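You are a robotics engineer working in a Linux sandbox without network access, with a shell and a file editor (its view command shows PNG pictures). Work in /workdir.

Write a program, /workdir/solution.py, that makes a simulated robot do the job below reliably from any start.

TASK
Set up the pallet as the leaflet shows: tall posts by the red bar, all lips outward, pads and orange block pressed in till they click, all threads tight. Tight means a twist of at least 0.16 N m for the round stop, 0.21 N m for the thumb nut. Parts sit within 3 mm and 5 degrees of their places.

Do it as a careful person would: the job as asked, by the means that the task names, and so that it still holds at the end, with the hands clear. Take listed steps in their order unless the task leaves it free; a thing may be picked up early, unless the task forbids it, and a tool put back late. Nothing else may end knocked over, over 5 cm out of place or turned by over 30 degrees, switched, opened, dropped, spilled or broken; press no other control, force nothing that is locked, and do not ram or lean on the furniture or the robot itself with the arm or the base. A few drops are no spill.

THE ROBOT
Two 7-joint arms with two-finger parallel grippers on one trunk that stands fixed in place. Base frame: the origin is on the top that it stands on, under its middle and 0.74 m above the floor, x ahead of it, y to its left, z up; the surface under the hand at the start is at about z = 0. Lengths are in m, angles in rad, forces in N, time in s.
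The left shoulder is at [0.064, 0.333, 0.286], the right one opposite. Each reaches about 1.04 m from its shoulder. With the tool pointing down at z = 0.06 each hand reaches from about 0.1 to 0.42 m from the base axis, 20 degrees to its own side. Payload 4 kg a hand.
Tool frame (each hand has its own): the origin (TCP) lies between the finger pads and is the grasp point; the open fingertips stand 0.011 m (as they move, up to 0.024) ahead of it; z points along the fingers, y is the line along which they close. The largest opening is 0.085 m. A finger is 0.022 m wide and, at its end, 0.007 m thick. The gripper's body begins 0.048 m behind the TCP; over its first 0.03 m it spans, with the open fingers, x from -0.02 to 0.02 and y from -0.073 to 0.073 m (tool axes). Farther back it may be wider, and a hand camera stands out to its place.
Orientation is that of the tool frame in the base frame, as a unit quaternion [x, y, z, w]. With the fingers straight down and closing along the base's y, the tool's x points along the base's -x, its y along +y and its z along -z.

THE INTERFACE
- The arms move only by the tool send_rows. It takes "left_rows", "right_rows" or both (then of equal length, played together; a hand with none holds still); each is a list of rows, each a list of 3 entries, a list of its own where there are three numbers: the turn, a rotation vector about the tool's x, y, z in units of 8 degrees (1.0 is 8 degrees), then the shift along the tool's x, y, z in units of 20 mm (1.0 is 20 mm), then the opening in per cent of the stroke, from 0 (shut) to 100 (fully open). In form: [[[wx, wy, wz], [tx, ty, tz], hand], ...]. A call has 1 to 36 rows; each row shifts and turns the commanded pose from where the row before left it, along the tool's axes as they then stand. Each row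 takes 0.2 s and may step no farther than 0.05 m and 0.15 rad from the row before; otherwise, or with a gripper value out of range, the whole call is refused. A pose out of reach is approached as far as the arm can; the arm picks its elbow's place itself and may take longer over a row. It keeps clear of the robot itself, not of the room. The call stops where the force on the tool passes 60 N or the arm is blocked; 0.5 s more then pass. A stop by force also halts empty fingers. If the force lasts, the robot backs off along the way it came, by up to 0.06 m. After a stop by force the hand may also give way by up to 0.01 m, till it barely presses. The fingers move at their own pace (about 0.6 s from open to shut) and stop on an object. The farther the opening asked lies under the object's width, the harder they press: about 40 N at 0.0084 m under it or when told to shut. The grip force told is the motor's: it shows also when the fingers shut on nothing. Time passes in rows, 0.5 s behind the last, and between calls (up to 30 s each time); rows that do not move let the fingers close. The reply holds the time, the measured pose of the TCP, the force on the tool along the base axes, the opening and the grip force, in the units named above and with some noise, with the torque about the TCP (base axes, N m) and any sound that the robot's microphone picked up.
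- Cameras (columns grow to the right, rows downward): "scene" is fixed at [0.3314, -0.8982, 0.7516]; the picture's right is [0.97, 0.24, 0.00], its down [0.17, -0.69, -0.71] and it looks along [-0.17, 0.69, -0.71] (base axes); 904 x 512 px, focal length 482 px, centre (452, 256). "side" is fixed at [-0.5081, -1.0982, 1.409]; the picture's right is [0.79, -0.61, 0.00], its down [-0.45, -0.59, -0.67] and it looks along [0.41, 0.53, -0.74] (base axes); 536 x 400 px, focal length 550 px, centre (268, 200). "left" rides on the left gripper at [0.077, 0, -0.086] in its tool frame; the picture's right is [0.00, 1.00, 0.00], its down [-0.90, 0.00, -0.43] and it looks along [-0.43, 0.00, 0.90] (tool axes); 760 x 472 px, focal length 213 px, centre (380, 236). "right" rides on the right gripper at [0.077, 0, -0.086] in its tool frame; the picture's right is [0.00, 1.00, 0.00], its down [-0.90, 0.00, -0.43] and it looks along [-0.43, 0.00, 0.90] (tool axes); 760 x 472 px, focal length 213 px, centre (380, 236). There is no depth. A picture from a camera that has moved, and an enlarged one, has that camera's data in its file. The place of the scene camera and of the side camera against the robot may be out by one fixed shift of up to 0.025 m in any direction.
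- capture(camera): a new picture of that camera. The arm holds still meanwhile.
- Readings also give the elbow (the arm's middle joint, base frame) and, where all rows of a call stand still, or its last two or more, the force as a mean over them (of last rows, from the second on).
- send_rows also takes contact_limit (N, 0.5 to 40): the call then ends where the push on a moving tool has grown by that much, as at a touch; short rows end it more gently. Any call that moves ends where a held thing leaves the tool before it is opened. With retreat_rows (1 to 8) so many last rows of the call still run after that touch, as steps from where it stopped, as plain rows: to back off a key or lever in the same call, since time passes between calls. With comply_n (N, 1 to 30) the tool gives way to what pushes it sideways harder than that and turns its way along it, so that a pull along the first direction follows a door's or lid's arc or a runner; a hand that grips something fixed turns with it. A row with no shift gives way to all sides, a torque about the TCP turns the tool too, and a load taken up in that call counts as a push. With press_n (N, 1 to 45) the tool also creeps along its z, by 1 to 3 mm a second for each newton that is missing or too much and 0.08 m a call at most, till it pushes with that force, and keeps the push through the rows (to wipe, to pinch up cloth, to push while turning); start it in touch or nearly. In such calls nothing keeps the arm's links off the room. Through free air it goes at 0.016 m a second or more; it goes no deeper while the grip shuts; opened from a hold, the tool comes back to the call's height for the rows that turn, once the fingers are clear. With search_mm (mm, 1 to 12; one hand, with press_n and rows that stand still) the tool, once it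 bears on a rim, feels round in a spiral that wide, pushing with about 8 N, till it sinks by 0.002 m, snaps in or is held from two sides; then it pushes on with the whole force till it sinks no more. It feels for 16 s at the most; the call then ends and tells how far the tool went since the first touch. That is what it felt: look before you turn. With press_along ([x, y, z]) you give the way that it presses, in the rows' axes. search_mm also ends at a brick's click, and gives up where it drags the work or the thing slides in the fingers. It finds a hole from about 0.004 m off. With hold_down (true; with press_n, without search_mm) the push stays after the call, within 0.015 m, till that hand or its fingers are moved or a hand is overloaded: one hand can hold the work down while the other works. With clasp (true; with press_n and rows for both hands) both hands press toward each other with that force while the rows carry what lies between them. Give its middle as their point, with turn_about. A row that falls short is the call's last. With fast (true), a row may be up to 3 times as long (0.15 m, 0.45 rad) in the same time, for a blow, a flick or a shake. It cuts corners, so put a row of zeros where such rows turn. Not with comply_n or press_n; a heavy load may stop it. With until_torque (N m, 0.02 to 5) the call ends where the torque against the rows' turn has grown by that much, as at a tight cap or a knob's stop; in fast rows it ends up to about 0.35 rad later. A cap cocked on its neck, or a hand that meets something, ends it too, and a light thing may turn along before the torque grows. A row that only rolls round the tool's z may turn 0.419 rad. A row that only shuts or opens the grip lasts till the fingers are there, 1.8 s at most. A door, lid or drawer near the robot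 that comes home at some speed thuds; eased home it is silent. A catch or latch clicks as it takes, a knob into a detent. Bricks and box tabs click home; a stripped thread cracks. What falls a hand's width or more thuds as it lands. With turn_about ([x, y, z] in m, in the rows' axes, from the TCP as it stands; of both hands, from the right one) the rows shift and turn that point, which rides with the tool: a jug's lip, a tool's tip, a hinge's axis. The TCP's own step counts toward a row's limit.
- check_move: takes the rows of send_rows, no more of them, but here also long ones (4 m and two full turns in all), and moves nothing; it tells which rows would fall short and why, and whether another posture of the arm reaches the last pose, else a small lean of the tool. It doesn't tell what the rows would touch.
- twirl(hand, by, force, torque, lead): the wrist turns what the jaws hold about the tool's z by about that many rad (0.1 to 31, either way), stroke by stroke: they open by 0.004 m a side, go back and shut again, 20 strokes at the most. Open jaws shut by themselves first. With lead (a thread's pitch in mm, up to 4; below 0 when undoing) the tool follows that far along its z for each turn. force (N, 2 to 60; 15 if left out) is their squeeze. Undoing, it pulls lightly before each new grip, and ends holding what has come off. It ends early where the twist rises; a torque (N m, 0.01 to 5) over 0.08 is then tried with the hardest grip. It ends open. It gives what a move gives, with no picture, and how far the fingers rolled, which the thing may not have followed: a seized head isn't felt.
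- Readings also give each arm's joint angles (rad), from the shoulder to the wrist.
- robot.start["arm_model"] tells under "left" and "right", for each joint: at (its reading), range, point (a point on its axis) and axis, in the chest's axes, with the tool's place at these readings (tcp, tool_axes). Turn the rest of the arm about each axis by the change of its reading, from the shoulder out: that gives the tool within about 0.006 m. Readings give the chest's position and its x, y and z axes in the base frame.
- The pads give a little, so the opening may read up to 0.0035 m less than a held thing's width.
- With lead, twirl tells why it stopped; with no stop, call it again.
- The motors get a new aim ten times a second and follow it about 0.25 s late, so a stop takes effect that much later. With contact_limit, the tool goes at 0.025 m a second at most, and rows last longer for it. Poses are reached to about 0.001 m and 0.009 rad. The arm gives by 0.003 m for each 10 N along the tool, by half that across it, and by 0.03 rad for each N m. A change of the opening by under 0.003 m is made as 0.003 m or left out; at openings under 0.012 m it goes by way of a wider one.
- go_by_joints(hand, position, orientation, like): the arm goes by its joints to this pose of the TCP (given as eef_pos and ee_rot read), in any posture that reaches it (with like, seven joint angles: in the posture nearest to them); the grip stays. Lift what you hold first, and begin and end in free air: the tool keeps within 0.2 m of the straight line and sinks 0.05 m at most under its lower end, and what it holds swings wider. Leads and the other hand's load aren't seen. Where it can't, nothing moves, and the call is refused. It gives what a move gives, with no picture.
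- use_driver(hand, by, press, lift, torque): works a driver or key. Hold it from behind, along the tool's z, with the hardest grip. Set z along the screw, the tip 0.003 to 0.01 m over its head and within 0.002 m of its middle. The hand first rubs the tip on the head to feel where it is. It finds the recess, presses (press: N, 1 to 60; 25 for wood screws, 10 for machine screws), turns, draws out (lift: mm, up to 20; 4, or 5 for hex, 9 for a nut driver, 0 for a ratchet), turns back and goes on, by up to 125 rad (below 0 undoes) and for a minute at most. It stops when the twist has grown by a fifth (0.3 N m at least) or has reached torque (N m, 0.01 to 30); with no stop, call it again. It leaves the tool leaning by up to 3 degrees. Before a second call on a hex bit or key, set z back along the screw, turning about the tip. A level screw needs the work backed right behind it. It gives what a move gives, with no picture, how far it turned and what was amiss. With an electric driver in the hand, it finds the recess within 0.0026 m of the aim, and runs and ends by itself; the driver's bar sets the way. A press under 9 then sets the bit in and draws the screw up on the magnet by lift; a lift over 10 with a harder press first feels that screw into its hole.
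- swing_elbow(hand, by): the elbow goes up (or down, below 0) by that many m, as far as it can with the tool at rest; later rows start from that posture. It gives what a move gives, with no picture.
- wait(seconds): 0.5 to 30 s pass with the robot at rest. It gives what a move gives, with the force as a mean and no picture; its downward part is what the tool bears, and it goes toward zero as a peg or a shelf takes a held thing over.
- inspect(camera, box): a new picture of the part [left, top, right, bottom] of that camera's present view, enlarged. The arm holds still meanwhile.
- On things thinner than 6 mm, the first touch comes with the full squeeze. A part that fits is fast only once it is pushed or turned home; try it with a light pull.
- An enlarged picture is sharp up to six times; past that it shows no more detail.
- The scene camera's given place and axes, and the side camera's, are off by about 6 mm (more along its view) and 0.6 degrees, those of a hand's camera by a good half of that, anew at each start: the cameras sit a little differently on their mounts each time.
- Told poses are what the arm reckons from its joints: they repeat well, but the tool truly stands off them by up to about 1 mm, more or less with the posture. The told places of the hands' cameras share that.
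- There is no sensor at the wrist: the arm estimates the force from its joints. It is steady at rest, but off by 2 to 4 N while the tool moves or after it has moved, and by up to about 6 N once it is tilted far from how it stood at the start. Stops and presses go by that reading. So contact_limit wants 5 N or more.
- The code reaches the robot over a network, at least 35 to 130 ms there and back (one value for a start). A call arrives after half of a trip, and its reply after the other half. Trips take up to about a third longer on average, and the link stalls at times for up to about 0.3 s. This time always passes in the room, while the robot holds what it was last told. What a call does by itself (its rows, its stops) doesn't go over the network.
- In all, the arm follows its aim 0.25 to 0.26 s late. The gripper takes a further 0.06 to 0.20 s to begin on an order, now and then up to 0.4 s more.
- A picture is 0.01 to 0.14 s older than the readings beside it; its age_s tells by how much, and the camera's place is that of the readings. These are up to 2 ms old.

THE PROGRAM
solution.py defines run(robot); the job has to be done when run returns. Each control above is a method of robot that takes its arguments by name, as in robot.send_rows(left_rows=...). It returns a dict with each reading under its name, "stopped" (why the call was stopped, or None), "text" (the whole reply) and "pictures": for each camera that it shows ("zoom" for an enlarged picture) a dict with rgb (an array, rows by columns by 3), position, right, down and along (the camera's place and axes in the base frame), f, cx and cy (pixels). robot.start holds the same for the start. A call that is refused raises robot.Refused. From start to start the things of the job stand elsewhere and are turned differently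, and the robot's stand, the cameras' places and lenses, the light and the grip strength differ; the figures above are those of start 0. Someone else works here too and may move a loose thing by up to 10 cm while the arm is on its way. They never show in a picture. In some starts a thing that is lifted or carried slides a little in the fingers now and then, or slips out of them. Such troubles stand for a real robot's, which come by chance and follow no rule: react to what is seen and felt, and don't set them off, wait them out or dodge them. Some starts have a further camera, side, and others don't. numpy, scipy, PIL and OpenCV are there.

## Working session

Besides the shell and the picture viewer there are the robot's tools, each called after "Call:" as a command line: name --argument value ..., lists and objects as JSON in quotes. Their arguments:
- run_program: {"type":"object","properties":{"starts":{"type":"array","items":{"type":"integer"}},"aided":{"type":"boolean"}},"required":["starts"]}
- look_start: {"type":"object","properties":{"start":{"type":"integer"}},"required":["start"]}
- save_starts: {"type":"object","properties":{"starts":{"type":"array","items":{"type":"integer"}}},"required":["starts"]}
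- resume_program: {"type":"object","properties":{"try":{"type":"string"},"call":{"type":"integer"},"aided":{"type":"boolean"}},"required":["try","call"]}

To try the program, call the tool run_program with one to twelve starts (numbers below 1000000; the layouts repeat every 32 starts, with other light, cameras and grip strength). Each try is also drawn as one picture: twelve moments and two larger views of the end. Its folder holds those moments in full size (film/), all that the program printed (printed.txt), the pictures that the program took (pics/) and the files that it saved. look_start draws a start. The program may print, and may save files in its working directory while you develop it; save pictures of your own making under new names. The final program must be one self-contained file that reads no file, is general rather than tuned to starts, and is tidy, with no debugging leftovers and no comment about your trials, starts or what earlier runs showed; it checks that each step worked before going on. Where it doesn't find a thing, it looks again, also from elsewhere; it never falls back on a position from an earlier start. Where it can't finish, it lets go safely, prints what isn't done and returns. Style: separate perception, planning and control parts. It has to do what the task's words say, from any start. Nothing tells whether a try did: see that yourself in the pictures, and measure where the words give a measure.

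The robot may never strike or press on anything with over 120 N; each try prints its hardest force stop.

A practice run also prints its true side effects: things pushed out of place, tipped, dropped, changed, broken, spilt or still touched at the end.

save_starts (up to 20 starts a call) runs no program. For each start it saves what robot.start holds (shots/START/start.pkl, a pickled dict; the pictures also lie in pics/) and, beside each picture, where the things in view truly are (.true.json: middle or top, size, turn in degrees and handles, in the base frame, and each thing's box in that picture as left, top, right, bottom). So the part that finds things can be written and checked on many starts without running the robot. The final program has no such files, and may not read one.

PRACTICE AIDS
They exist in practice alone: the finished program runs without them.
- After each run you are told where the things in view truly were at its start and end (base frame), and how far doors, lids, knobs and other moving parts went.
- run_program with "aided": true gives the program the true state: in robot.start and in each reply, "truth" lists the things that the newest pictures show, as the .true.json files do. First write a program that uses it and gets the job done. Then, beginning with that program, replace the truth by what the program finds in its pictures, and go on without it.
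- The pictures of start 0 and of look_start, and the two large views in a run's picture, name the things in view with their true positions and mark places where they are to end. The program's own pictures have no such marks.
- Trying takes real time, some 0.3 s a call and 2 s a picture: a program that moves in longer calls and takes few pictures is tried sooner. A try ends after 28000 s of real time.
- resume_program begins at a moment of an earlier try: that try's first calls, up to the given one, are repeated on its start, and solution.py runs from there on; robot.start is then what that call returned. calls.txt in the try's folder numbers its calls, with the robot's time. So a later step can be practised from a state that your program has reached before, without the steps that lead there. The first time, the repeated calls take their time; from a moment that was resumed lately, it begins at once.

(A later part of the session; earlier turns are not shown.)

View /workdir/runs/029_start22/film.png

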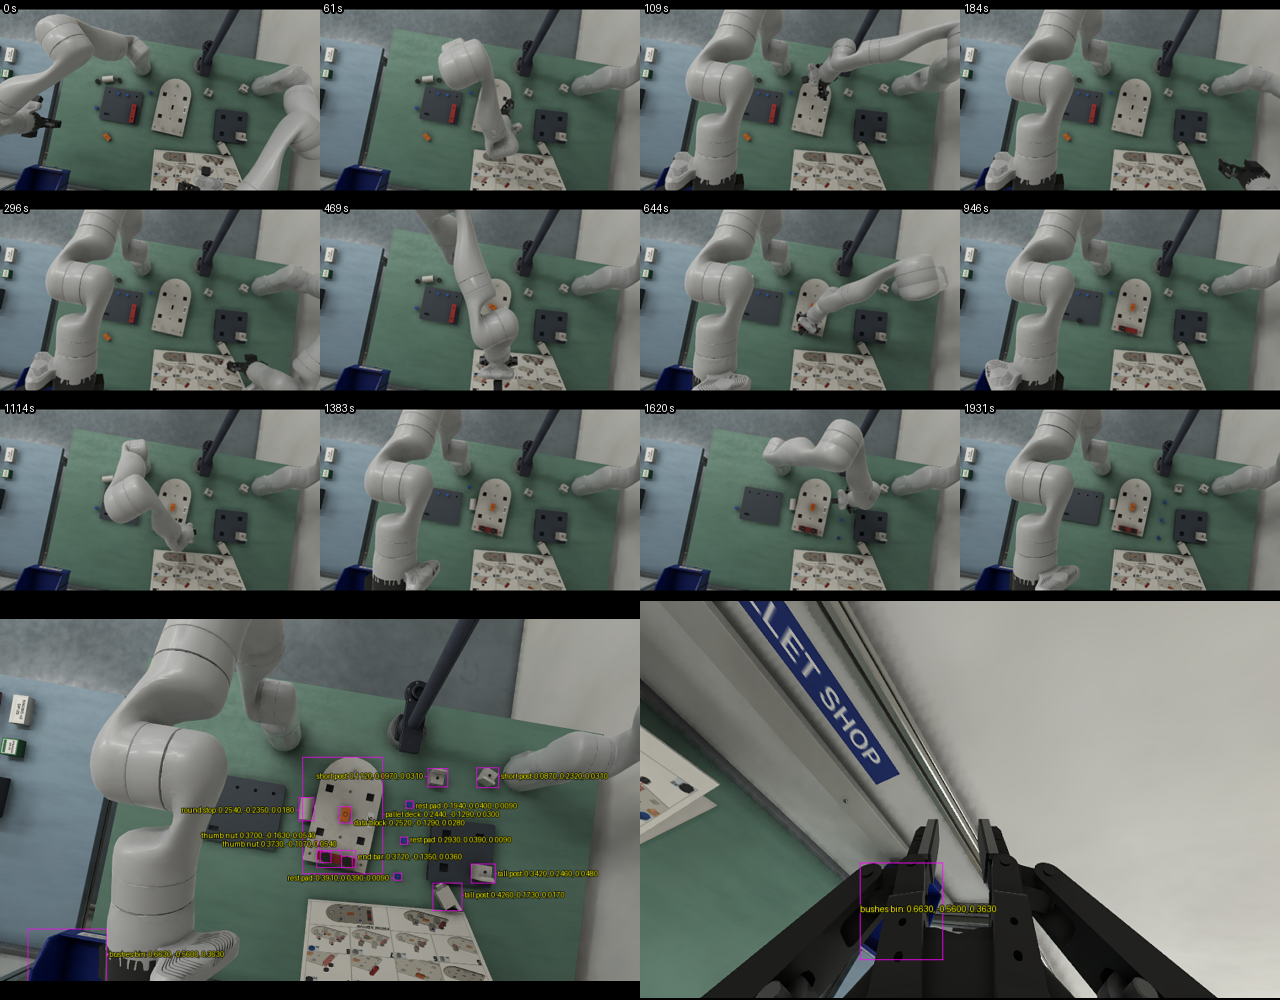

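```bash
cd /workdir && wc -l src/*.py && cat src/42_grasp.py
```

```text
   208 src/00_base.py
    79 src/10_shapes.py
   128 src/11_parts.py
    89 src/20_kin.py
    77 src/21_body.py
   244 src/30_view.py
    53 src/31_locate.py
   123 src/32_scene.py
   245 src/33_find.py
   136 src/40_space.py
    33 src/41_stance.py
   365 src/42_grasp.py
   180 src/50_control.py
   187 src/51_survey.py
   290 src/52_handle.py
   135 src/53_job.py
  2572 total


DOWN = np.diag([-1.0, 1, -1])
SLACK_MM, FINGER_DEPTH_MM = 10, 38
BACK_OFF, HANDS_OFF, RISE, DUMP_HEIGHT = 0.05, 0.1, 0.065, 0.15


@dataclass
class Grasps:
    """Poses of the tool in a part's frame, with the width between the fingers (mm) and how poor the hold is."""
    poses: np.ndarray
    widths: np.ndarray
    costs: np.ndarray

    def __getitem__(self, which):
        return Grasps(self.poses[which], self.widths[which], self.costs[which])


def tip_places(contact, body, wider, axes, floors, offset):
    """The best places for the fingertips (mm) on the contact points, for each way of keeping off the floors.

    The fingers keep off the points of the body that are wider than the pinch.
    """
    reach = np.abs(contact).max() + 14
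    tips = ground_grid((offset - 14, -reach), (offset + 14.1, reach), 1 + (reach > 30)).reshape(-1, 3)[:, [0, 2, 1]]
    local = (body @ axes)[None] - tips[:, None]
    tips = tips[~((np.abs(local[..., 0]) < 22) & (local[..., 2] < -FINGER_DEPTH_MM)).any(1)]
    local = (wider @ axes)[None] - tips[:, None]
    tips = tips[~((np.abs(local[..., 0]) < 12.3) & (local[..., 2] < 1.3)).any(1)]
    if not len(tips):
        return []
    local = (contact @ axes)[None] - tips[:, None]
    inside = np.minimum(11 - np.abs(local[..., 0]), -local[..., 2])
    cover, bite = ramp(inside, 0, 3), inside.max(1)
    middle = cover @ contact / np.maximum(cover.sum(1), 1e-6)[:, None]
    costs = (3 * ramp(bite, 7, 1.5) ** 2 + (1 - cover.sum(1) / cover.sum(1).max(initial=1e-6)) ** 2
             + np.abs(middle[:, 0]) / 25 + np.where(bite < 2.5, np.inf, 0))
    ends = np.stack([(tips + side * 11 * X) @ axes.T for side in (1, -1)])
    clear = [level - (ends @ normal).max(0) for normal, level in floors if normal @ axes[:, 2] > 0.45]
    limits = [np.all([room >= need for room, need in zip(clear, needs)], 0)
              for needs in itertools.product((-np.inf, -2, 2.3), repeat=len(clear))]
    limits += [np.where(inside > 0, -local[..., 2], 0).max(1) <= depth for depth in (7.1, 16)]
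    aimed = costs + (0.2 if offset else 0.01) * np.abs(tips[:, 0] - offset)
    chosen = {np.where(fits, aimed, np.inf).argmin() for fits in limits if np.isfinite(costs[fits]).any()}
    return [(tips[k] @ axes.T, costs[k]) for k in sorted(chosen)]


@functools.cache
def grasps_for(name):
    """A part's grasps: each of its pinches, come at from all round the closing axis."""
    kind, found = KINDS[name], []
    for axis, width, middle, breadth, height, extra in kind.pinches:
        pinch = pose(middle * MM, frame(X if abs(axis[2]) else Z, axis))
        contact = np.array([(u, 0, v) for u in np.linspace(-breadth, breadth, 2 * int(breadth / 3) + 1)
                            for v in np.linspace(-height, height, 15)])
        skin = apply(inverse(pinch), kind.shape.solids.skin(4 * MM)) / MM
        body, wider = (np.unique(np.round(points * (1, 0, 1), 1), axis=0) for points in (skin, skin[np.abs(skin[:, 1]) > width / 2 + 1]))
        floors = [(normal, (body @ normal).max()) for normal in (X, -X, Z, -Z)]
        if kind.shape.corners[:, 2].min() < -MM < MM < middle[2]:
            floors.append((-Z, middle[2]))
        for step in range(24 if kind.shape.folds == 1 or middle[1] else 13):
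            axes = rot(step * np.pi / 12 * Y) @ DOWN
            for offset in (0, 0.36 * max(breadth, 11), -0.36 * max(breadth, 11))[:1 if step % 6 else 3]:
                for tip, cost in tip_places(contact, body, wider, axes, floors, offset):
                    tool = pinch @ pose(tip * MM - fingertip(width * MM) * axes[:, 2], axes)
                    found += [(either, width, cost + extra) for either in (tool, tool @ turn(Z, np.pi))]
    return Grasps(*map(np.array, zip(*found)))


def set_down(name, place):
    """The poses in which a part can be left at a place on the bench, and how shaky each is."""
    shape, options = SHAPES[name], []
    for up, shaky in KINDS[name].rests:
        axes = frame(up, np.eye(3)[np.abs(up).argmin()]).T
        for yaw in circle(8 if shape.folds or not up[2] else 1):
            R = rot(yaw * Z) @ axes
            options.append((pose(place - R @ shape.middle * (1, 1, 0) - (shape.corners @ R[2]).min() * Z, R), shaky))
    return options


def free_places(scene, thing, count):
    """Roomy places on the bench, in easy reach, the best first."""
    ground = scene.ground(0.02, 0.09)
    room = (scene.bulk(thing) + scene.trunk).distance(ground + 0.012 * Z, 0.11)
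    reach = np.array([np.linalg.norm((ground - arm.kinematics.shoulder)[:, :2], axis=1) for arm in scene.arms])
    worth = (20 * room - 4 * np.abs(reach - 0.45).min(0) - ramp(np.abs(reach - 0.46).max(0), 0.15, 0.3)
             - np.linalg.norm(ground - thing.middle, axis=1) - 3 * ramp(apply(inverse(scene.bench), ground)[:, 0], 0.1, 0.3))
    worth[room < min(thing.shape.radius + 0.02, 0.05)] = -np.inf
    places = []
    while len(places) < count and np.isfinite(worth.max()):
        places.append(ground[worth.argmax()])
        away = np.linalg.norm(ground - places[-1], axis=1)
        worth = np.where(away < 0.07, -np.inf, worth - 0.5 * ramp(away, 0.3, 0))
    return places


@dataclass
class Reach:
    """How an arm gets at a part: the tool's pose there, and its postures when drawn back and when raised."""
    arm: Arm
    tool: np.ndarray
    drawn_back: np.ndarray
    raised: np.ndarray


class Stop:
    """A pose that a part may have on its way, and what it costs each arm to hold it there with each grasp."""

    def __init__(self, spaces, shape, T, grasps, cost=0.0, fussy=0.5, drop=0.0, rise=RISE, rough=False):
        self.spaces, self.pose, self.grasps, self.cost, self.rise = spaces, T, grasps, cost, rise
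        tools = (T @ shape.twins(12 if rough else 24))[:, None] @ grasps.poses
        self.tools, costs = tools, np.full((len(spaces),) + tools.shape[:2], np.inf)
        self.falls = np.zeros(tools.shape[:2])
        lean = np.arccos(np.clip(-tools[..., 2, 2], -1, 1))
        for width in np.unique(grasps.widths).tolist():
            where = np.nonzero((lean < 1.06) & (grasps.widths == width))
            skin = hand_skin(width + SLACK_MM, 0.011 if rough else 0.005, width)
            lift = np.maximum(1.7 * MM - apply(tools[where], skin[ConvexHull(skin).vertices])[..., 2].min(1), 0)
            tools[where], self.falls[where] = shifted(tools[where], lift[:, None] * Z), lift
            where, lift = tuple(index[lift <= drop] for index in where), lift[lift <= drop]
            arms = np.array([space.postures(tools[where], False, SWIVELS[:3] if rough else SWIVELS)[1] for space in spaces])
            for space, own, total in zip(spaces, arms, costs):
                room = np.zeros(len(own))
                room[np.isfinite(own)] = space.hand_room(tools[where][np.isfinite(own)], skin, floor=False)
                total[where] = (own + np.where(room > 1.2 * MM, 2 * ramp(room, 6 * MM, MM) ** 2, np.inf) + 0.4 * lift / MM
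                                + 0.8 * lean[where] + fussy * (lean[where] / 0.8) ** 2 + 1.5 * ramp(lean[where], 0.8, 1.05))
        self.options = costs

    @property
    def costs(self):
        return self.options.min(1)

    @property
    def costs_to_take(self):
        return np.where(self.falls > 0.3 * MM, np.inf, self.options).min(1)

    def reach(self, arm, grasp):
        """Checks the best way for that arm and grasp in full; strikes it out and gives None if it fails."""
        space, width = self.spaces[arm], int(self.grasps.widths[grasp])
        twin = self.options[arm, :, grasp].argmin()
        tool = self.tools[twin, grasp]
        back = tool @ pose(np.linspace(0, -BACK_OFF, 7)[:, None] * Z)
        up = shifted(tool, np.linspace(0, self.rise, 9)[:, None] * Z)
        if (space.hand_room(back, hand_skin(width + SLACK_MM, 0.004), floor=False).min() > MM
                and space.hand_room(up, hand_skin(width, 0.004), floor=False).min() > MM):
            for swivel in SWIVELS:
                (q,), (cost,) = space.postures(tool[None], swivels=(swivel,))
                ways = [space.glide(q, line[::2]) if cost < 2.5 else [] for line in (back, up)]
                if [len(way) for way in ways] == [4, 5]:
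                    return Reach(space.arm, tool, ways[0][-1], ways[1][-1])
        self.options[arm, twin, grasp] = np.inf
        return None


REGRASP, HANDOVER = 4.0, 3.0


@dataclass
class Handover:
    """How a part goes from hand to hand in the air: each arm's reach at it, and the grasp of the second."""
    giver: Reach
    taker: Reach
    grasp: Grasps


def hands_apart(first, second):
    """How far two hands keep from each other while one comes to its grasp on a part and the other leaves its own."""
    rooms = []
    for still, moving in ((first, second), (second, first)):
        width = int(moving.widths[0])
        way = moving.poses[0] @ pose(np.array([0, -0.012, -0.03])[:, None] * Z)
        solids = hand(still.widths[0] * MM).moved(still.poses[0])
        rooms.append(solids.distance(apply(way, hand_skin(width + SLACK_MM, 0.005, width))).min())
    return min(rooms)


class Meeting:
    """A stop in the air: held by its stem, the part goes over into a grasp of the other hand that suits the goal."""

    def __init__(self, goal, kind, grasps):
        self.goal, self.shape, self.grasps = goal, kind.shape, grasps
        self.onward = goal.costs[::-1] + goal.grasps.costs
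        self.costs = np.where(grasps.widths == kind.stem, HANDOVER + self.onward.min(1, keepdims=True), np.inf)

    def reach(self, arm, grasp):
        """Finds the handover from that arm and grasp; strikes them out and gives None if there is none."""
        held, spaces = self.grasps[[grasp]], [self.goal.spaces[arm], self.goal.spaces[1 - arm]]
        for k in np.argsort(self.onward[arm])[:min(np.isfinite(self.onward[arm]).sum(), 16)]:
            wanted = self.goal.grasps[[k]]
            taken = max((replace(wanted, poses=twin @ wanted.poses) for twin in self.shape.twins(4)),
                        key=functools.partial(hands_apart, held))
            if hands_apart(held, taken) > 2.5 * MM and self.goal.reach(1 - arm, k):
                reaches = self._place(spaces, (held, taken))
                if reaches:
                    return Handover(*reaches, taken)
        self.costs[arm, grasp] = np.inf
        return None

    @staticmethod
    def _place(spaces, grasps):
        """Where over the bench both arms can hold the part at ease: the reach of each."""
        rng, count = np.random.default_rng(0), 2000
        poses = pose(rng.uniform((0.2, -0.2, 0.13), (0.5, 0.2, 0.3), (count, 3)),
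                     Rotation.from_quat(rng.normal(size=(count, 4))).as_matrix())
        poses = poses[(np.abs(apply(inverse(spaces[0].bench), poses[:, :3, 3])[:, :2]) < BENCH - 0.08).all(1)]
        tools = [poses @ grasp.poses[0] for grasp in grasps]
        postures, costs = zip(*(space.postures(own, swivels=SWIVELS[:5]) for space, own in zip(spaces, tools)))
        total = sum(costs) + 4 * poses[:, 2, 3] + sum(ramp(own[:, 2, 2], -0.3, 0.7) for own in tools)
        for k in np.argsort(total)[:min(np.isfinite(total).sum(), 40)]:
            lines = [own[k] @ pose(np.linspace(0, -HANDS_OFF, 6)[:, None] * Z) for own in tools]
            ways = [space.glide(q[k], line) if space.hand_room(line, hand_skin(40, 0.012)).min() > 0.025 else []
                    for space, q, line in zip(spaces, postures, lines)]
            first, second = (replace(space.arm, q=q[k]).links() for space, q in zip(spaces, postures))
            if [len(way) for way in ways] == [6, 6] and first.distance(second.skin(0.03)).min() > 0.05:
                return [Reach(space.arm, line[0], way[-1], way[0]) for space, line, way in zip(spaces, lines, ways)]
        return None


class Route:
    """Plans how a part gets to its seat: straight, by way of the other hand, or set down and taken anew."""

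    def __init__(self, scene, thing, seat, shunned=()):
        """Without a seat, the part is only to be cleared out of the way."""
        self.scene, self.thing, self.seat = scene, thing, seat
        self.kind, self.grasps = KINDS[thing.kind], grasps_for(thing.kind)
        self.spaces = [scene.space(arm, thing, parked=True) for arm in scene.arms]
        self.places, self.stops, self.values, self.next = free_places(scene, thing, 12), [], np.zeros(0), None
        self.ends = []
        if seat is not None:
            goal = self._goal(self.grasps)
            self.ends = [goal, Meeting(goal, self.kind, self.grasps)]
        self.start = Stop(self.spaces, thing.shape, thing.pose, self.grasps, drop=0.4 * MM)
        for arm, tool in shunned:
            alike = ramp(angle_between(self.start.tools, tool), 1.0, 0.2) * (np.linalg.norm(tool[:3, 3] - thing.middle) < 0.06)
            self.start.options[scene.arms.index(arm)] += 3 * alike

    def _goal(self, grasps):
        return Stop(self.spaces, self.thing.shape, self.seat, grasps, fussy=self.kind.fussy, rise=RISE + self.kind.entry * MM / 2)

    def _stop(self, T, shaky, grasps):
        drop = 5 * MM if shaky < 1 else MM
        return Stop(self.spaces, self.thing.shape, T, grasps, shaky + REGRASP, drop=drop, rough=True)

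    def _widen(self, count):
        """Takes more places to set the part down into account, and finds what remains to be done from each."""
        self.stops += [self._stop(T, shaky, self.grasps) for place in self.places[:count]
                       for T, shaky in set_down(self.thing.kind, place)]
        self.places = self.places[count:]
        self.values = np.array([np.inf if self.ends else stop.cost for stop in self.stops])
        for _ in range(3 if self.ends else 0):
            onward = self._onward().min(0) + self.grasps.costs
            self.values = np.array([stop.cost + (stop.costs_to_take + onward).min() for stop in self.stops])

    def _onward(self):
        """For each stop and each end: the cost of bringing the part there with each arm and grasp, and on."""
        costs = [stop.costs + value for stop, value in zip(self.stops, self.values)] + [end.costs for end in self.ends]
        return np.reshape(costs, (-1,) + self.start.costs.shape)

    def first_leg(self):
        """How to pick the part up: the reach, the grasp, and the cost of the whole route; None if there is none."""
        for count, good in ((0, 1.7 * REGRASP), (3, 3.2 * REGRASP), (4, 6 * REGRASP), (5, np.inf)):
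            self._widen(count)
            for _ in range(300):
                totals = self._onward() + self.start.costs + self.grasps.costs
                if not totals.min(initial=np.inf) < good:
                    break
                k, arm, grasp = np.unravel_index(totals.argmin(), totals.shape)
                pick, self.next = self.start.reach(arm, grasp), (self.stops + self.ends)[k]
                if pick and self.next.reach(arm, grasp):
                    log("plan", pick.arm.side, eul(self.next.pose) if self.next in self.stops else type(self.next).__name__, "cost", totals.min().round(1), "grasp", eul(self.grasps.poses[grasp]), self.grasps.costs[grasp].round(1), "pick", self.start.costs[arm, grasp].round(1))
                    return pick, self.grasps[[grasp]], totals.min()
        return None

    def second_leg(self, arm, held):
        """Where to take the part as it is now held: the reach or the handover, and whether that is at the seat."""
        index = self.scene.arms.index(arm)

        def choices():
            if self.next in self.ends:
                yield self._goal(held), True
                yield Meeting(self.ends[0], self.kind, held), False
            for count in (0 if self.stops else 3, 9):
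                self._widen(count)
                costs = [min(value, 99) + stop.costs[index].min() - 99 * (stop is self.next)
                         for stop, value in zip(self.stops, self.values)]
                for k in np.argsort(costs):
                    yield self._stop(self.stops[k].pose, self.stops[k].cost - REGRASP, held), False

        for stop, is_seat in choices():
            while np.isfinite(stop.costs[index, 0]):
                reach = stop.reach(index, 0)
                if reach:
                    return reach, is_seat
        return None, False


def plan_turning(scene, thing, seat):
    """How to screw a part down from above: the arm, its posture, the tool on the seated part, and the stroke."""
    kind, step, best = KINDS[thing.kind], np.pi / 12, (0, None)
    width, top = kind.pinches[0][1], kind.top[2] * MM
    level = top - min(0.68 * top, 0.022) + fingertip(width * MM)
    tools = seat @ pose(level * Z, rot(-circle(24)[:, None] * Z) @ DOWN)
    for arm in scene.arms:
        space = scene.space(arm, thing, parked=True)
        skin = hand_skin(width + 16, 0.004, width)
        room = np.min([space.hand_room(shifted(tools, height * Z), skin) for height in (0, 0.015, 0.035)], 0)
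        postures, costs = space.postures(tools)
        for first in np.flatnonzero(np.isfinite(costs)):
            arc = (first + np.arange(13)) % 24
            arc = arc[:np.append(room[arc] > 2.5 * MM, False).argmin()]
            way = space.glide(postures[first], tools[arc])
            stroke = min((len(way) - 2) * step, 2.5, 2.5 - abs(way[-1][6]) + len(way) * step) if way else 0
            raised = space.glide(postures[first], shifted(tools[first], np.array([0.03, 0.06])[:, None] * Z))
            worth = stroke - 0.4 * costs[first] - 0.2 * abs(way[len(way) // 2][6]) + 2 if stroke > 0.4 else 0
            if worth > best[0] and len(raised) == 2:
                best = worth, (arm, raised[-1], tools[first], stroke)
    return best[1]


def plan_dump(scene, arm, thing):
    """A posture with the hand straight down, well over a free place."""
    tools = pose(np.array(free_places(scene, thing, 5))[:, None] + DUMP_HEIGHT * Z, rot(circle(8)[:, None] * Z) @ DOWN).reshape(-1, 4, 4)
    space = scene.space(arm, thing, parked=True)
    postures, costs = space.postures(tools)
    low = shifted(tools, (0.04 - DUMP_HEIGHT) * Z)
    costs += np.arange(len(tools)) / 16 + np.where(space.hand_room(low, hand_skin(85, 0.01), floor=False) > 0.01, 0, np.inf)
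    return postures[costs.argmin()] if np.isfinite(costs.min()) else None


def plan_push(scene, thing):
    """How to press on a part's top with the shut fingers."""
    upright = thing.shape.twin_near(thing.pose, scene.deck.pose) if thing.shape.flips else thing.pose
    poses = [pose((KINDS[thing.kind].top + offset * X) * MM) @ turn(Y, lean) @ turn(Z, angle) @ pose(fingertip(0) * Z, DOWN)
             for offset in (0, 4, -4) for lean in (0, 0.25, -0.25) for angle in circle(4 if thing.shape.folds else 1)]
    pushes = Grasps(np.array(poses), np.zeros(len(poses), int), np.zeros(len(poses)))
    stop = Stop([scene.space(arm, thing, parked=True) for arm in scene.arms], thing.shape, upright, pushes)
    while np.isfinite(stop.costs.min()):
        reach = stop.reach(*np.unravel_index(stop.costs.argmin(), stop.costs.shape))
        if reach:
            return reach
    return None


def next_leg(scene, kind, seat, shunned):
    """The route of the loose part of that kind that is easiest to mount, or of one that is in the way, and its first leg."""
    loose = [thing for thing in scene.things if thing.kind in KINDS and not thing.base]
    way_in = apply(shifted(seat, np.array([0, 0.015, 0.03])[:, None] * Z), SHAPES[kind].solids.skin(5 * MM))
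    blocking = [thing for thing in loose if thing.solids.distance(way_in).min() < 2 * MM]
    wanted = [thing for thing in blocking[:1] or loose if thing.kind == kind]
    legs = []
    for thing in wanted:
        route = Route(scene, thing, seat, shunned)
        legs.append((route, route.first_leg()))
        if legs[-1][1] and legs[-1][1][2] < 0.7 * REGRASP:
            break
    legs = [(route, leg) for route, leg in legs if leg]
    if legs:
        return min(legs, key=lambda item: item[1][2])
    places = np.array([thing.middle for thing in wanted] + [seat[:3, 3]])
    for thing in sorted(loose, key=lambda thing: np.linalg.norm(places - thing.middle, axis=1).min()):
        route = Route(scene, thing, None, shunned)
        leg = thing not in wanted and route.first_leg()
        if leg:
            return route, leg
    raise Trouble(f"no way to take the {kind}", places[0])
```

```bash
cd /workdir && cat src/11_parts.py src/40_space.py
```

```text
def deck_shape():
    angle = np.linspace(-np.pi / 2, np.pi / 2, 13)
    outline = np.vstack([np.column_stack([65 + 85 * np.cos(angle), 85 * np.sin(angle)]), [(-150, 85), (-150, -85)]])
    edges = [loft(*[np.column_stack([outline, np.full(len(outline), z)]) for z in (-14, 0)]),
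             rim(rectangle(24.4, 10.4, 0, (-8, 0)))]
    edges += [rim(rectangle(20.4, 20.4, 0, (x, y))) for x in (-68, 52) for y in (-56, 56)]
    plate = box((-150, -85, -14), (65, 85, 0)) + rod((65, 0, -14), (65, 0, 0), 84.5)
    studs = rod((-128, 28, 0), (-128, 28, 32), 3) + rod((-128, -28, 0), (-128, -28, 32), 3) + rod((112, 0, 0), (112, 0, 16), 4)
    return Shape("cream", plate, edges, 2.5, unseen=studs + box((-135, -70, -26), (100, 70, -10)))


def post_shape(height):
    profile = np.array([(-19, 0), (19, 0), (19, height + 20), (14, height + 20), (9, height + 13.5), (9, height),
                        (-19, height)])
    edges = [loft(*[np.column_stack([np.full(len(profile), x), profile]) for x in (-17, 17)]),
             loft(rectangle(16.6, 16.6, -12), rectangle(20, 20, -10.3), rectangle(20, 20, 0)),
             rim(ring(4.2, height, 16, (0, -3)))]
    solids = (box((-17, -19, 0), (17, 19, height)) + box((-17, 9, height - 2), (17, 19, height + 14))
              + box((-17, 14, height), (17, 19, height + 20)) + box((-9.5, -9.5, -12), (9.5, 9.5, 2)))
    return Shape("cream", solids, edges)


def pad_shape():
    edges = [lathe((2.85, -7), (3.85, -5.75), (3.85, 0), (8.8, 0), (8.8, 9.2), (7.7, 10.8))]
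    return Shape("blue", rod((0, 0, 0), (0, 0, 10.6), 8.8) + rod((0, 0, -6.8), (0, 0, 2), 3.8), edges, 1, folds=0)


def block_shape():
    edges = [loft(rectangle(38, 22, 0, corner=0.5), rectangle(40, 24, 1, corner=1.5),
                  rectangle(40, 24, 11, corner=1.5), rectangle(38, 22, 12, corner=0.5)),
             loft(rectangle(24, 10, -8), rectangle(24, 10, 0)), rim(ring(6.6, 12, 24))]
    return Shape("orange", box((-20, -12, 0), (20, 12, 12)) + box((-12, -5, -8), (12, 5, 2)), edges, folds=2)


def bar_shape():
    edges = [loft(rectangle(24, 100, -10, corner=4), rectangle(24, 100, 10, corner=4))]
    edges += [rim(ring(3.6, 10 * up, 16, (0, y))[::up]) for up in (1, -1) for y in (28, -28)]
    return Shape("red", box((-12, -49.5, -10), (12, 49.5, 10)), edges, folds=2, flips=True)


def stop_shape():
    edges = [lathe((17.5, 0), (17.5, 57.7), (15.2, 60)), rim(ring(4.3, 0, 16)[::-1]), rim(ring(5, 60, 16)),
             groove(17.5, 17.3)]
    return Shape("cream", rod((0, 0, 0), (0, 0, 60), 17.5), edges, folds=0)


def nut_shape():
    lobes = 13 + 0.9 * np.cos(np.arange(48) * np.pi / 3)
    edges = [loft(ring(lobes, 4, 48), ring(lobes, 17, 48)), lathe((8, 0), (8, 4)),
             rim(ring(3.3, 17, 16)), rim(ring(3.3, 0, 16)[::-1])]
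    return Shape("black", rod((0, 0, 4), (0, 0, 17), 13.2) + rod((0, 0, 0), (0, 0, 6), 8), edges, folds=8)


def tray_shape(length, width, height):
    edges = [loft(rectangle(length, width, 0, corner=8), rectangle(length, width, height, corner=8))]
    return Shape("slate", box((-length / 2, -width / 2, 0), (length / 2, width / 2, height)), edges, 3,
                 folds=4 if length == width else 2)


def leaflet_shape():
    """A card that leans back along y over its flat foot."""
    lean = pose((0, -95, 1), rot(X * np.radians(62)))
    edges = [loft(*[apply(lean, rectangle(420, 298, z, (0, 149))) for z in (-1, 1)])]
    card = box((-210, 0, -3), (210, 298, 1)).moved(pose(lean[:3, 3] * MM, lean[:3, :3]))
    return Shape("cream", card + box((-210, -96, -2), (210, 96, 2)), edges, 6, unseen=box((-130, -5, 0), (130, 75, 160)))


# The bench's top, and what stands about it: x points to its back, y along it to the wall.
BENCH = np.array([0.425, 0.65])
BENCH_TOP = Shape("bench", box((-425, -650, -30), (425, 650, 0)), [loft(*[rectangle(850, 1300, z) for z in (-30, 0)])], 12)
BINS = box((248, -530, 310), (430, -390, 416)) + box((248, 390, 310), (430, 530, 416))
ROOM = (box((410, -1500, -100), (900, 1500, 1500)) + box((-1500, 670, -100), (900, 1200, 1500)) + BINS
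        + box((-425, -1500, -100), (425, -720, 150)) + box((150, -1500, 0), (425, -720, 700)))

DECK, DECK_TOP = deck_shape(), 26 * MM
# The deck's top, and the holes, label and screws on it.
DECK_FACE = box((-147, -82, -0.1), (65, 82, 0)) + rod((65, 0, -0.1), (65, 0, 0), 82)
DECK_MARKS = joined(box((x - a, y - b, -1), (x + a, y + b, 0)) for x, y, a, b in [
    (-68, 56, 10, 10), (-68, -56, 10, 10), (52, 56, 10, 10), (52, -56, 10, 10), (-8, 0, 12, 5), (-8, -68, 20, 8),
    (-130, 70, 4, 4), (-130, -70, 4, 4), (-70, 0, 4, 4), (55, 0, 4, 4)]) + DECK.bulk[2:5]
# The large things: their shape, the height of its origin, and the heights at which to look for it.
LARGE = {"leaflet": (leaflet_shape(), 0, (0.001, 0.05, 0.1, 0.15, 0.2, 0.25)), "deck": (DECK, DECK_TOP, (0.025,)),
         "pad board": (tray_shape(210, 180, 14), 0, (0.013,)), "post holder": (tray_shape(170, 170, 18), 0, (0.017,))}
FLOORS = np.array([0, 6, 14, 18, 26]) * MM
LOBES = turn(Z, np.pi / 8)[:3, :3]


@dataclass(eq=False)
class Kind:
    """A sort of part. Lengths are in mm."""
    shape: Shape
    count: int
    pinches: list       # where fingers can press: closing axis, width, middle, half breadth, half height, cost
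    rests: list         # how it can be set down: which way is then up, and how shaky that is
    top: tuple          # the middle of the face that is up when it is mounted
    entry: float        # how far above its seat it meets its hole or stud
    sunk: float         # how far above its seat it may stay under a light push
    fussy: float = 1.0  # how much a leaning hand is to be shunned when it is put in
    clicks: bool = False
    pitch: float = 0.0
    tight: float = 0.0  # the least twist that its thread has to bear, in N m
    stem: float = 0.0   # the width of a pinch that leaves the rest of it free for the other hand


def post_kind(height):
    middle = height / 2
    return Kind(post_shape(height), 2, [(X, 34, middle * Z, 19, middle, 0), (Y, 38, middle * Z, 17, middle, 1)],
                [(Z, 1.2), (X, 0), (-X, 0), (Y, 0), (-Y, 0)], (0, -6, height), entry=12, sunk=2)


KINDS = {
    "block": Kind(block_shape(), 1, [(Y, 24, 6 * Z, 18, 5, 0), (X, 40, 6 * Z, 10, 5, 0.3)],
                  [(Z, 1), (X, 1.5), (-Z, 0)], (0, 0, 12), entry=8, sunk=2, fussy=4, clicks=True),
    "bar": Kind(bar_shape(), 1, [(X, 24, 0 * Y, 45, 10, 0), (Z, 20, 0 * Y, 45, 12, 0),
                                 (X, 24, 34 * Y, 12, 10, 1.2), (Z, 20, 34 * Y, 12, 12, 1.2)],
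                [(Z, 0), (X, 0), (Y, 2)], (0, 0, 10), entry=32, sunk=2, fussy=2),
    "nut": Kind(nut_shape(), 2, [(LOBES @ X, 26, 10.5 * Z, 5, 6.5, 0)], [(Z, 0), (LOBES @ X, 1)], (0, 0, 17),
                entry=12, sunk=7, fussy=2, pitch=1.0, tight=0.21),
    "stop": Kind(stop_shape(), 1, [(X, 35, 29 * Z, 0, 28, 0)], [(Z, 0.5), (X, 1)], (0, 0, 60),
                 entry=16, sunk=8, pitch=1.25, tight=0.16),
    "tall post": post_kind(52),
    "short post": post_kind(30),
    "pad": Kind(pad_shape(), 4, [(X, 18, 4.7 * Z, 0, 4.7, 0), (X, 8, -3 * Z, 0, 3, 0)], [(Z, 1), (X, 0.5), (-Z, 0)],
                (0, 0, 11), entry=7, sunk=2, fussy=6, clicks=True, stem=8),
}
SHAPES = {name: kind.shape for name, kind in KINDS.items()}


# =============================================================================
# Planning
# =============================================================================

SWIVELS = (0, 0.35, -0.35, 0.7, -0.7, 1.05, -1.05)
BALLS = np.array([(link, share, radius) for link, radius, shares in ((0, 0.06, np.linspace(0.42, 1, 6)),
                                                                     (1, 0.053, np.linspace(0.15, 1, 7)),
                                                                     (2, 0.048, (0.15, 0.3))) for share in shares])


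class Space:
    """Where one arm can go among the obstacles."""

    def __init__(self, arm, bench, floor, standing):
        self.arm, self.kinematics, self.bench = arm, arm.kinematics, bench
        self.standing, self.obstacles = standing, floor + standing

    def hand_room(self, tools, points, floor=True):
        """For each tool pose, how far the points that ride with the tool keep from the obstacles."""
        obstacles = self.obstacles if floor else self.standing
        rooms = [obstacles.distance(apply(tools[k:k + 400].astype(np.float32), points.astype(np.float32)), 0.03).min(1)
                 for k in range(0, len(tools), 400)]
        return np.concatenate(rooms) if rooms else np.zeros(0)

    def arm_room(self, q):
        """For each posture, how far the links keep from the obstacles, and the hand from the upper arm."""
        joints, tool = self.kinematics.joints(q)
        chain = np.concatenate([joints[:, [1, 3, 5]], tool[:, None, :3, 3]], 1)
        link, share = BALLS[:, 0].astype(int), BALLS[:, 1, None]
        balls = chain[:, link] * (1 - share) + chain[:, link + 1] * share
        room = (self.obstacles.distance(balls, 0.12) - BALLS[:, 2]).min(1)
        corners = apply(tool, rectangle(0.15, 0.14, -0.08, (0.02, 0))) - chain[:, :1]
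        corners = np.concatenate([corners, tool[:, None, :3, 3] - chain[:, :1]], 1)
        upper = (chain[:, 1] - chain[:, 0])[:, None]
        along = np.clip((corners * upper).sum(2) / (upper ** 2).sum(2), 0, 1)[..., None]
        return np.minimum(room, np.linalg.norm(corners - along * upper, axis=2).min(1) - 0.06)

    def strain(self, q, room):
        """The cost of postures that come near the joints' ends or the obstacles."""
        play = self.kinematics.play(q)
        return np.where((play > 0.05) & (room > 0.012), 1.5 * ramp(play, 0.3, 0) ** 2 + 2 * ramp(room, 0.05, 0.01), np.inf)

    def postures(self, tools, exact=True, swivels=SWIVELS):
        """The best posture for each tool pose, and its cost (infinite where there is none)."""
        best, costs = np.zeros((len(tools), 7)), np.full(len(tools), np.inf)
        wrist = tools[:, :3, 3] - self.kinematics.hand * tools[:, :3, 2]
        span = np.linalg.norm(wrist - self.kinematics.shoulder, axis=1)
        within = (span > 0.24) & (span < 0.735)
        for swivel in swivels:
            todo = np.flatnonzero(within & (costs > 0.3 + 0.6 * abs(swivel)))
            q = self.kinematics.guess(tools[todo], swivel)
            ok = self.kinematics.play(q) > (0 if exact else 0.1)
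            todo, q = todo[ok], q[ok]
            if exact and len(todo):
                q, ok = self.kinematics.follow(q, tools[todo], 4)
                todo, q = todo[ok], q[ok]
            if len(todo):
                cost = self.strain(q, self.arm_room(q)) + 0.6 * abs(swivel)
                better = cost < costs[todo]
                best[todo[better]], costs[todo[better]] = q[better], cost[better]
        return best, costs

    def glide(self, q, tools):
        """Follows the tool through poses as rows would: the postures reached, as far as they are sound."""
        reached = []
        for tool in tools:
            (q,), (ok,) = self.kinematics.follow(q[None], tool[None])
            if not ok or self.arm_room(q[None])[0] < 0.008:
                break
            reached.append(q)
        return reached

    def path(self, goal, points, rng, laden=False):
        """Postures that lead clear of everything from the arm's own to the goal, or None.

        A laden hand also keeps over the bench.
        """
        def room_at(q):
            tools = self.kinematics.forward(q)
            inside = (BENCH - np.abs(apply(inverse(self.bench), tools[:, :3, 3])[:, :2])).min(1)
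            return np.min([self.arm_room(q), self.hand_room(tools, points), inside / 3 + (not laden)], 0)

        def free(a, b):
            q = np.linspace(a, b, int(np.abs(b - a).max() / 0.03) + 2)
            away = np.abs(q[:, None] - ends).max(2)
            return (room_at(q) > np.minimum((at_ends - 2 * MM + 0.04 * away).min(1), 0.022)).all()

        ends = np.array([self.arm.q, goal])
        tools, at_ends = self.kinematics.forward(ends), room_at(ends)
        if free(*ends):
            return [goal]
        for height in (0.05, 0.12, 0.2):
            raised, ok = self.kinematics.follow(ends, shifted(tools, height * Z), 8)
            way = [ends[0], *raised[ok], goal]
            if all(free(a, b) for a, b in zip(way, way[1:])):
                return self._shortened(way, free)
        trees = [[(end, None)] for end in ends]
        low, high = self.kinematics.limits.T + [[0.1], [-0.1]]
        for k in range(1500):
            aim = np.clip(ends[0] + rng.random() * (goal - ends[0]) + rng.normal(0, 0.3 + k / 800, 7), low, high)
            first = self._grow(trees[k % 2], aim, free, 1)
            second = self._grow(trees[1 - k % 2], first[0], free, 20)
            if second[0] is first[0]:
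                halves = [self._branch(node) for node in ((first, second) if k % 2 == 0 else (second, first))]
                return self._shortened(halves[0][::-1] + halves[1][1:], free)
        return None

    @staticmethod
    def _grow(tree, aim, free, steps):
        node = min(tree, key=lambda item: np.abs(item[0] - aim).sum())
        for _ in range(steps):
            far = np.abs(aim - node[0]).max()
            q = aim if far < 0.5 else node[0] + (aim - node[0]) * 0.5 / far
            if node[0] is aim or not free(node[0], q):
                break
            node = (q, node)
            tree.append(node)
        return node

    @staticmethod
    def _branch(node):
        postures = []
        while node:
            postures.append(node[0])
            node = node[1]
        return postures

    @staticmethod
    def _shortened(way, free):
        kept, k = [], 0
        while k < len(way) - 1:
            k = next((j for j in range(len(way) - 1, k + 1, -1) if free(way[k], way[j])), k + 1)
            kept.append(way[k])
        return kept
```

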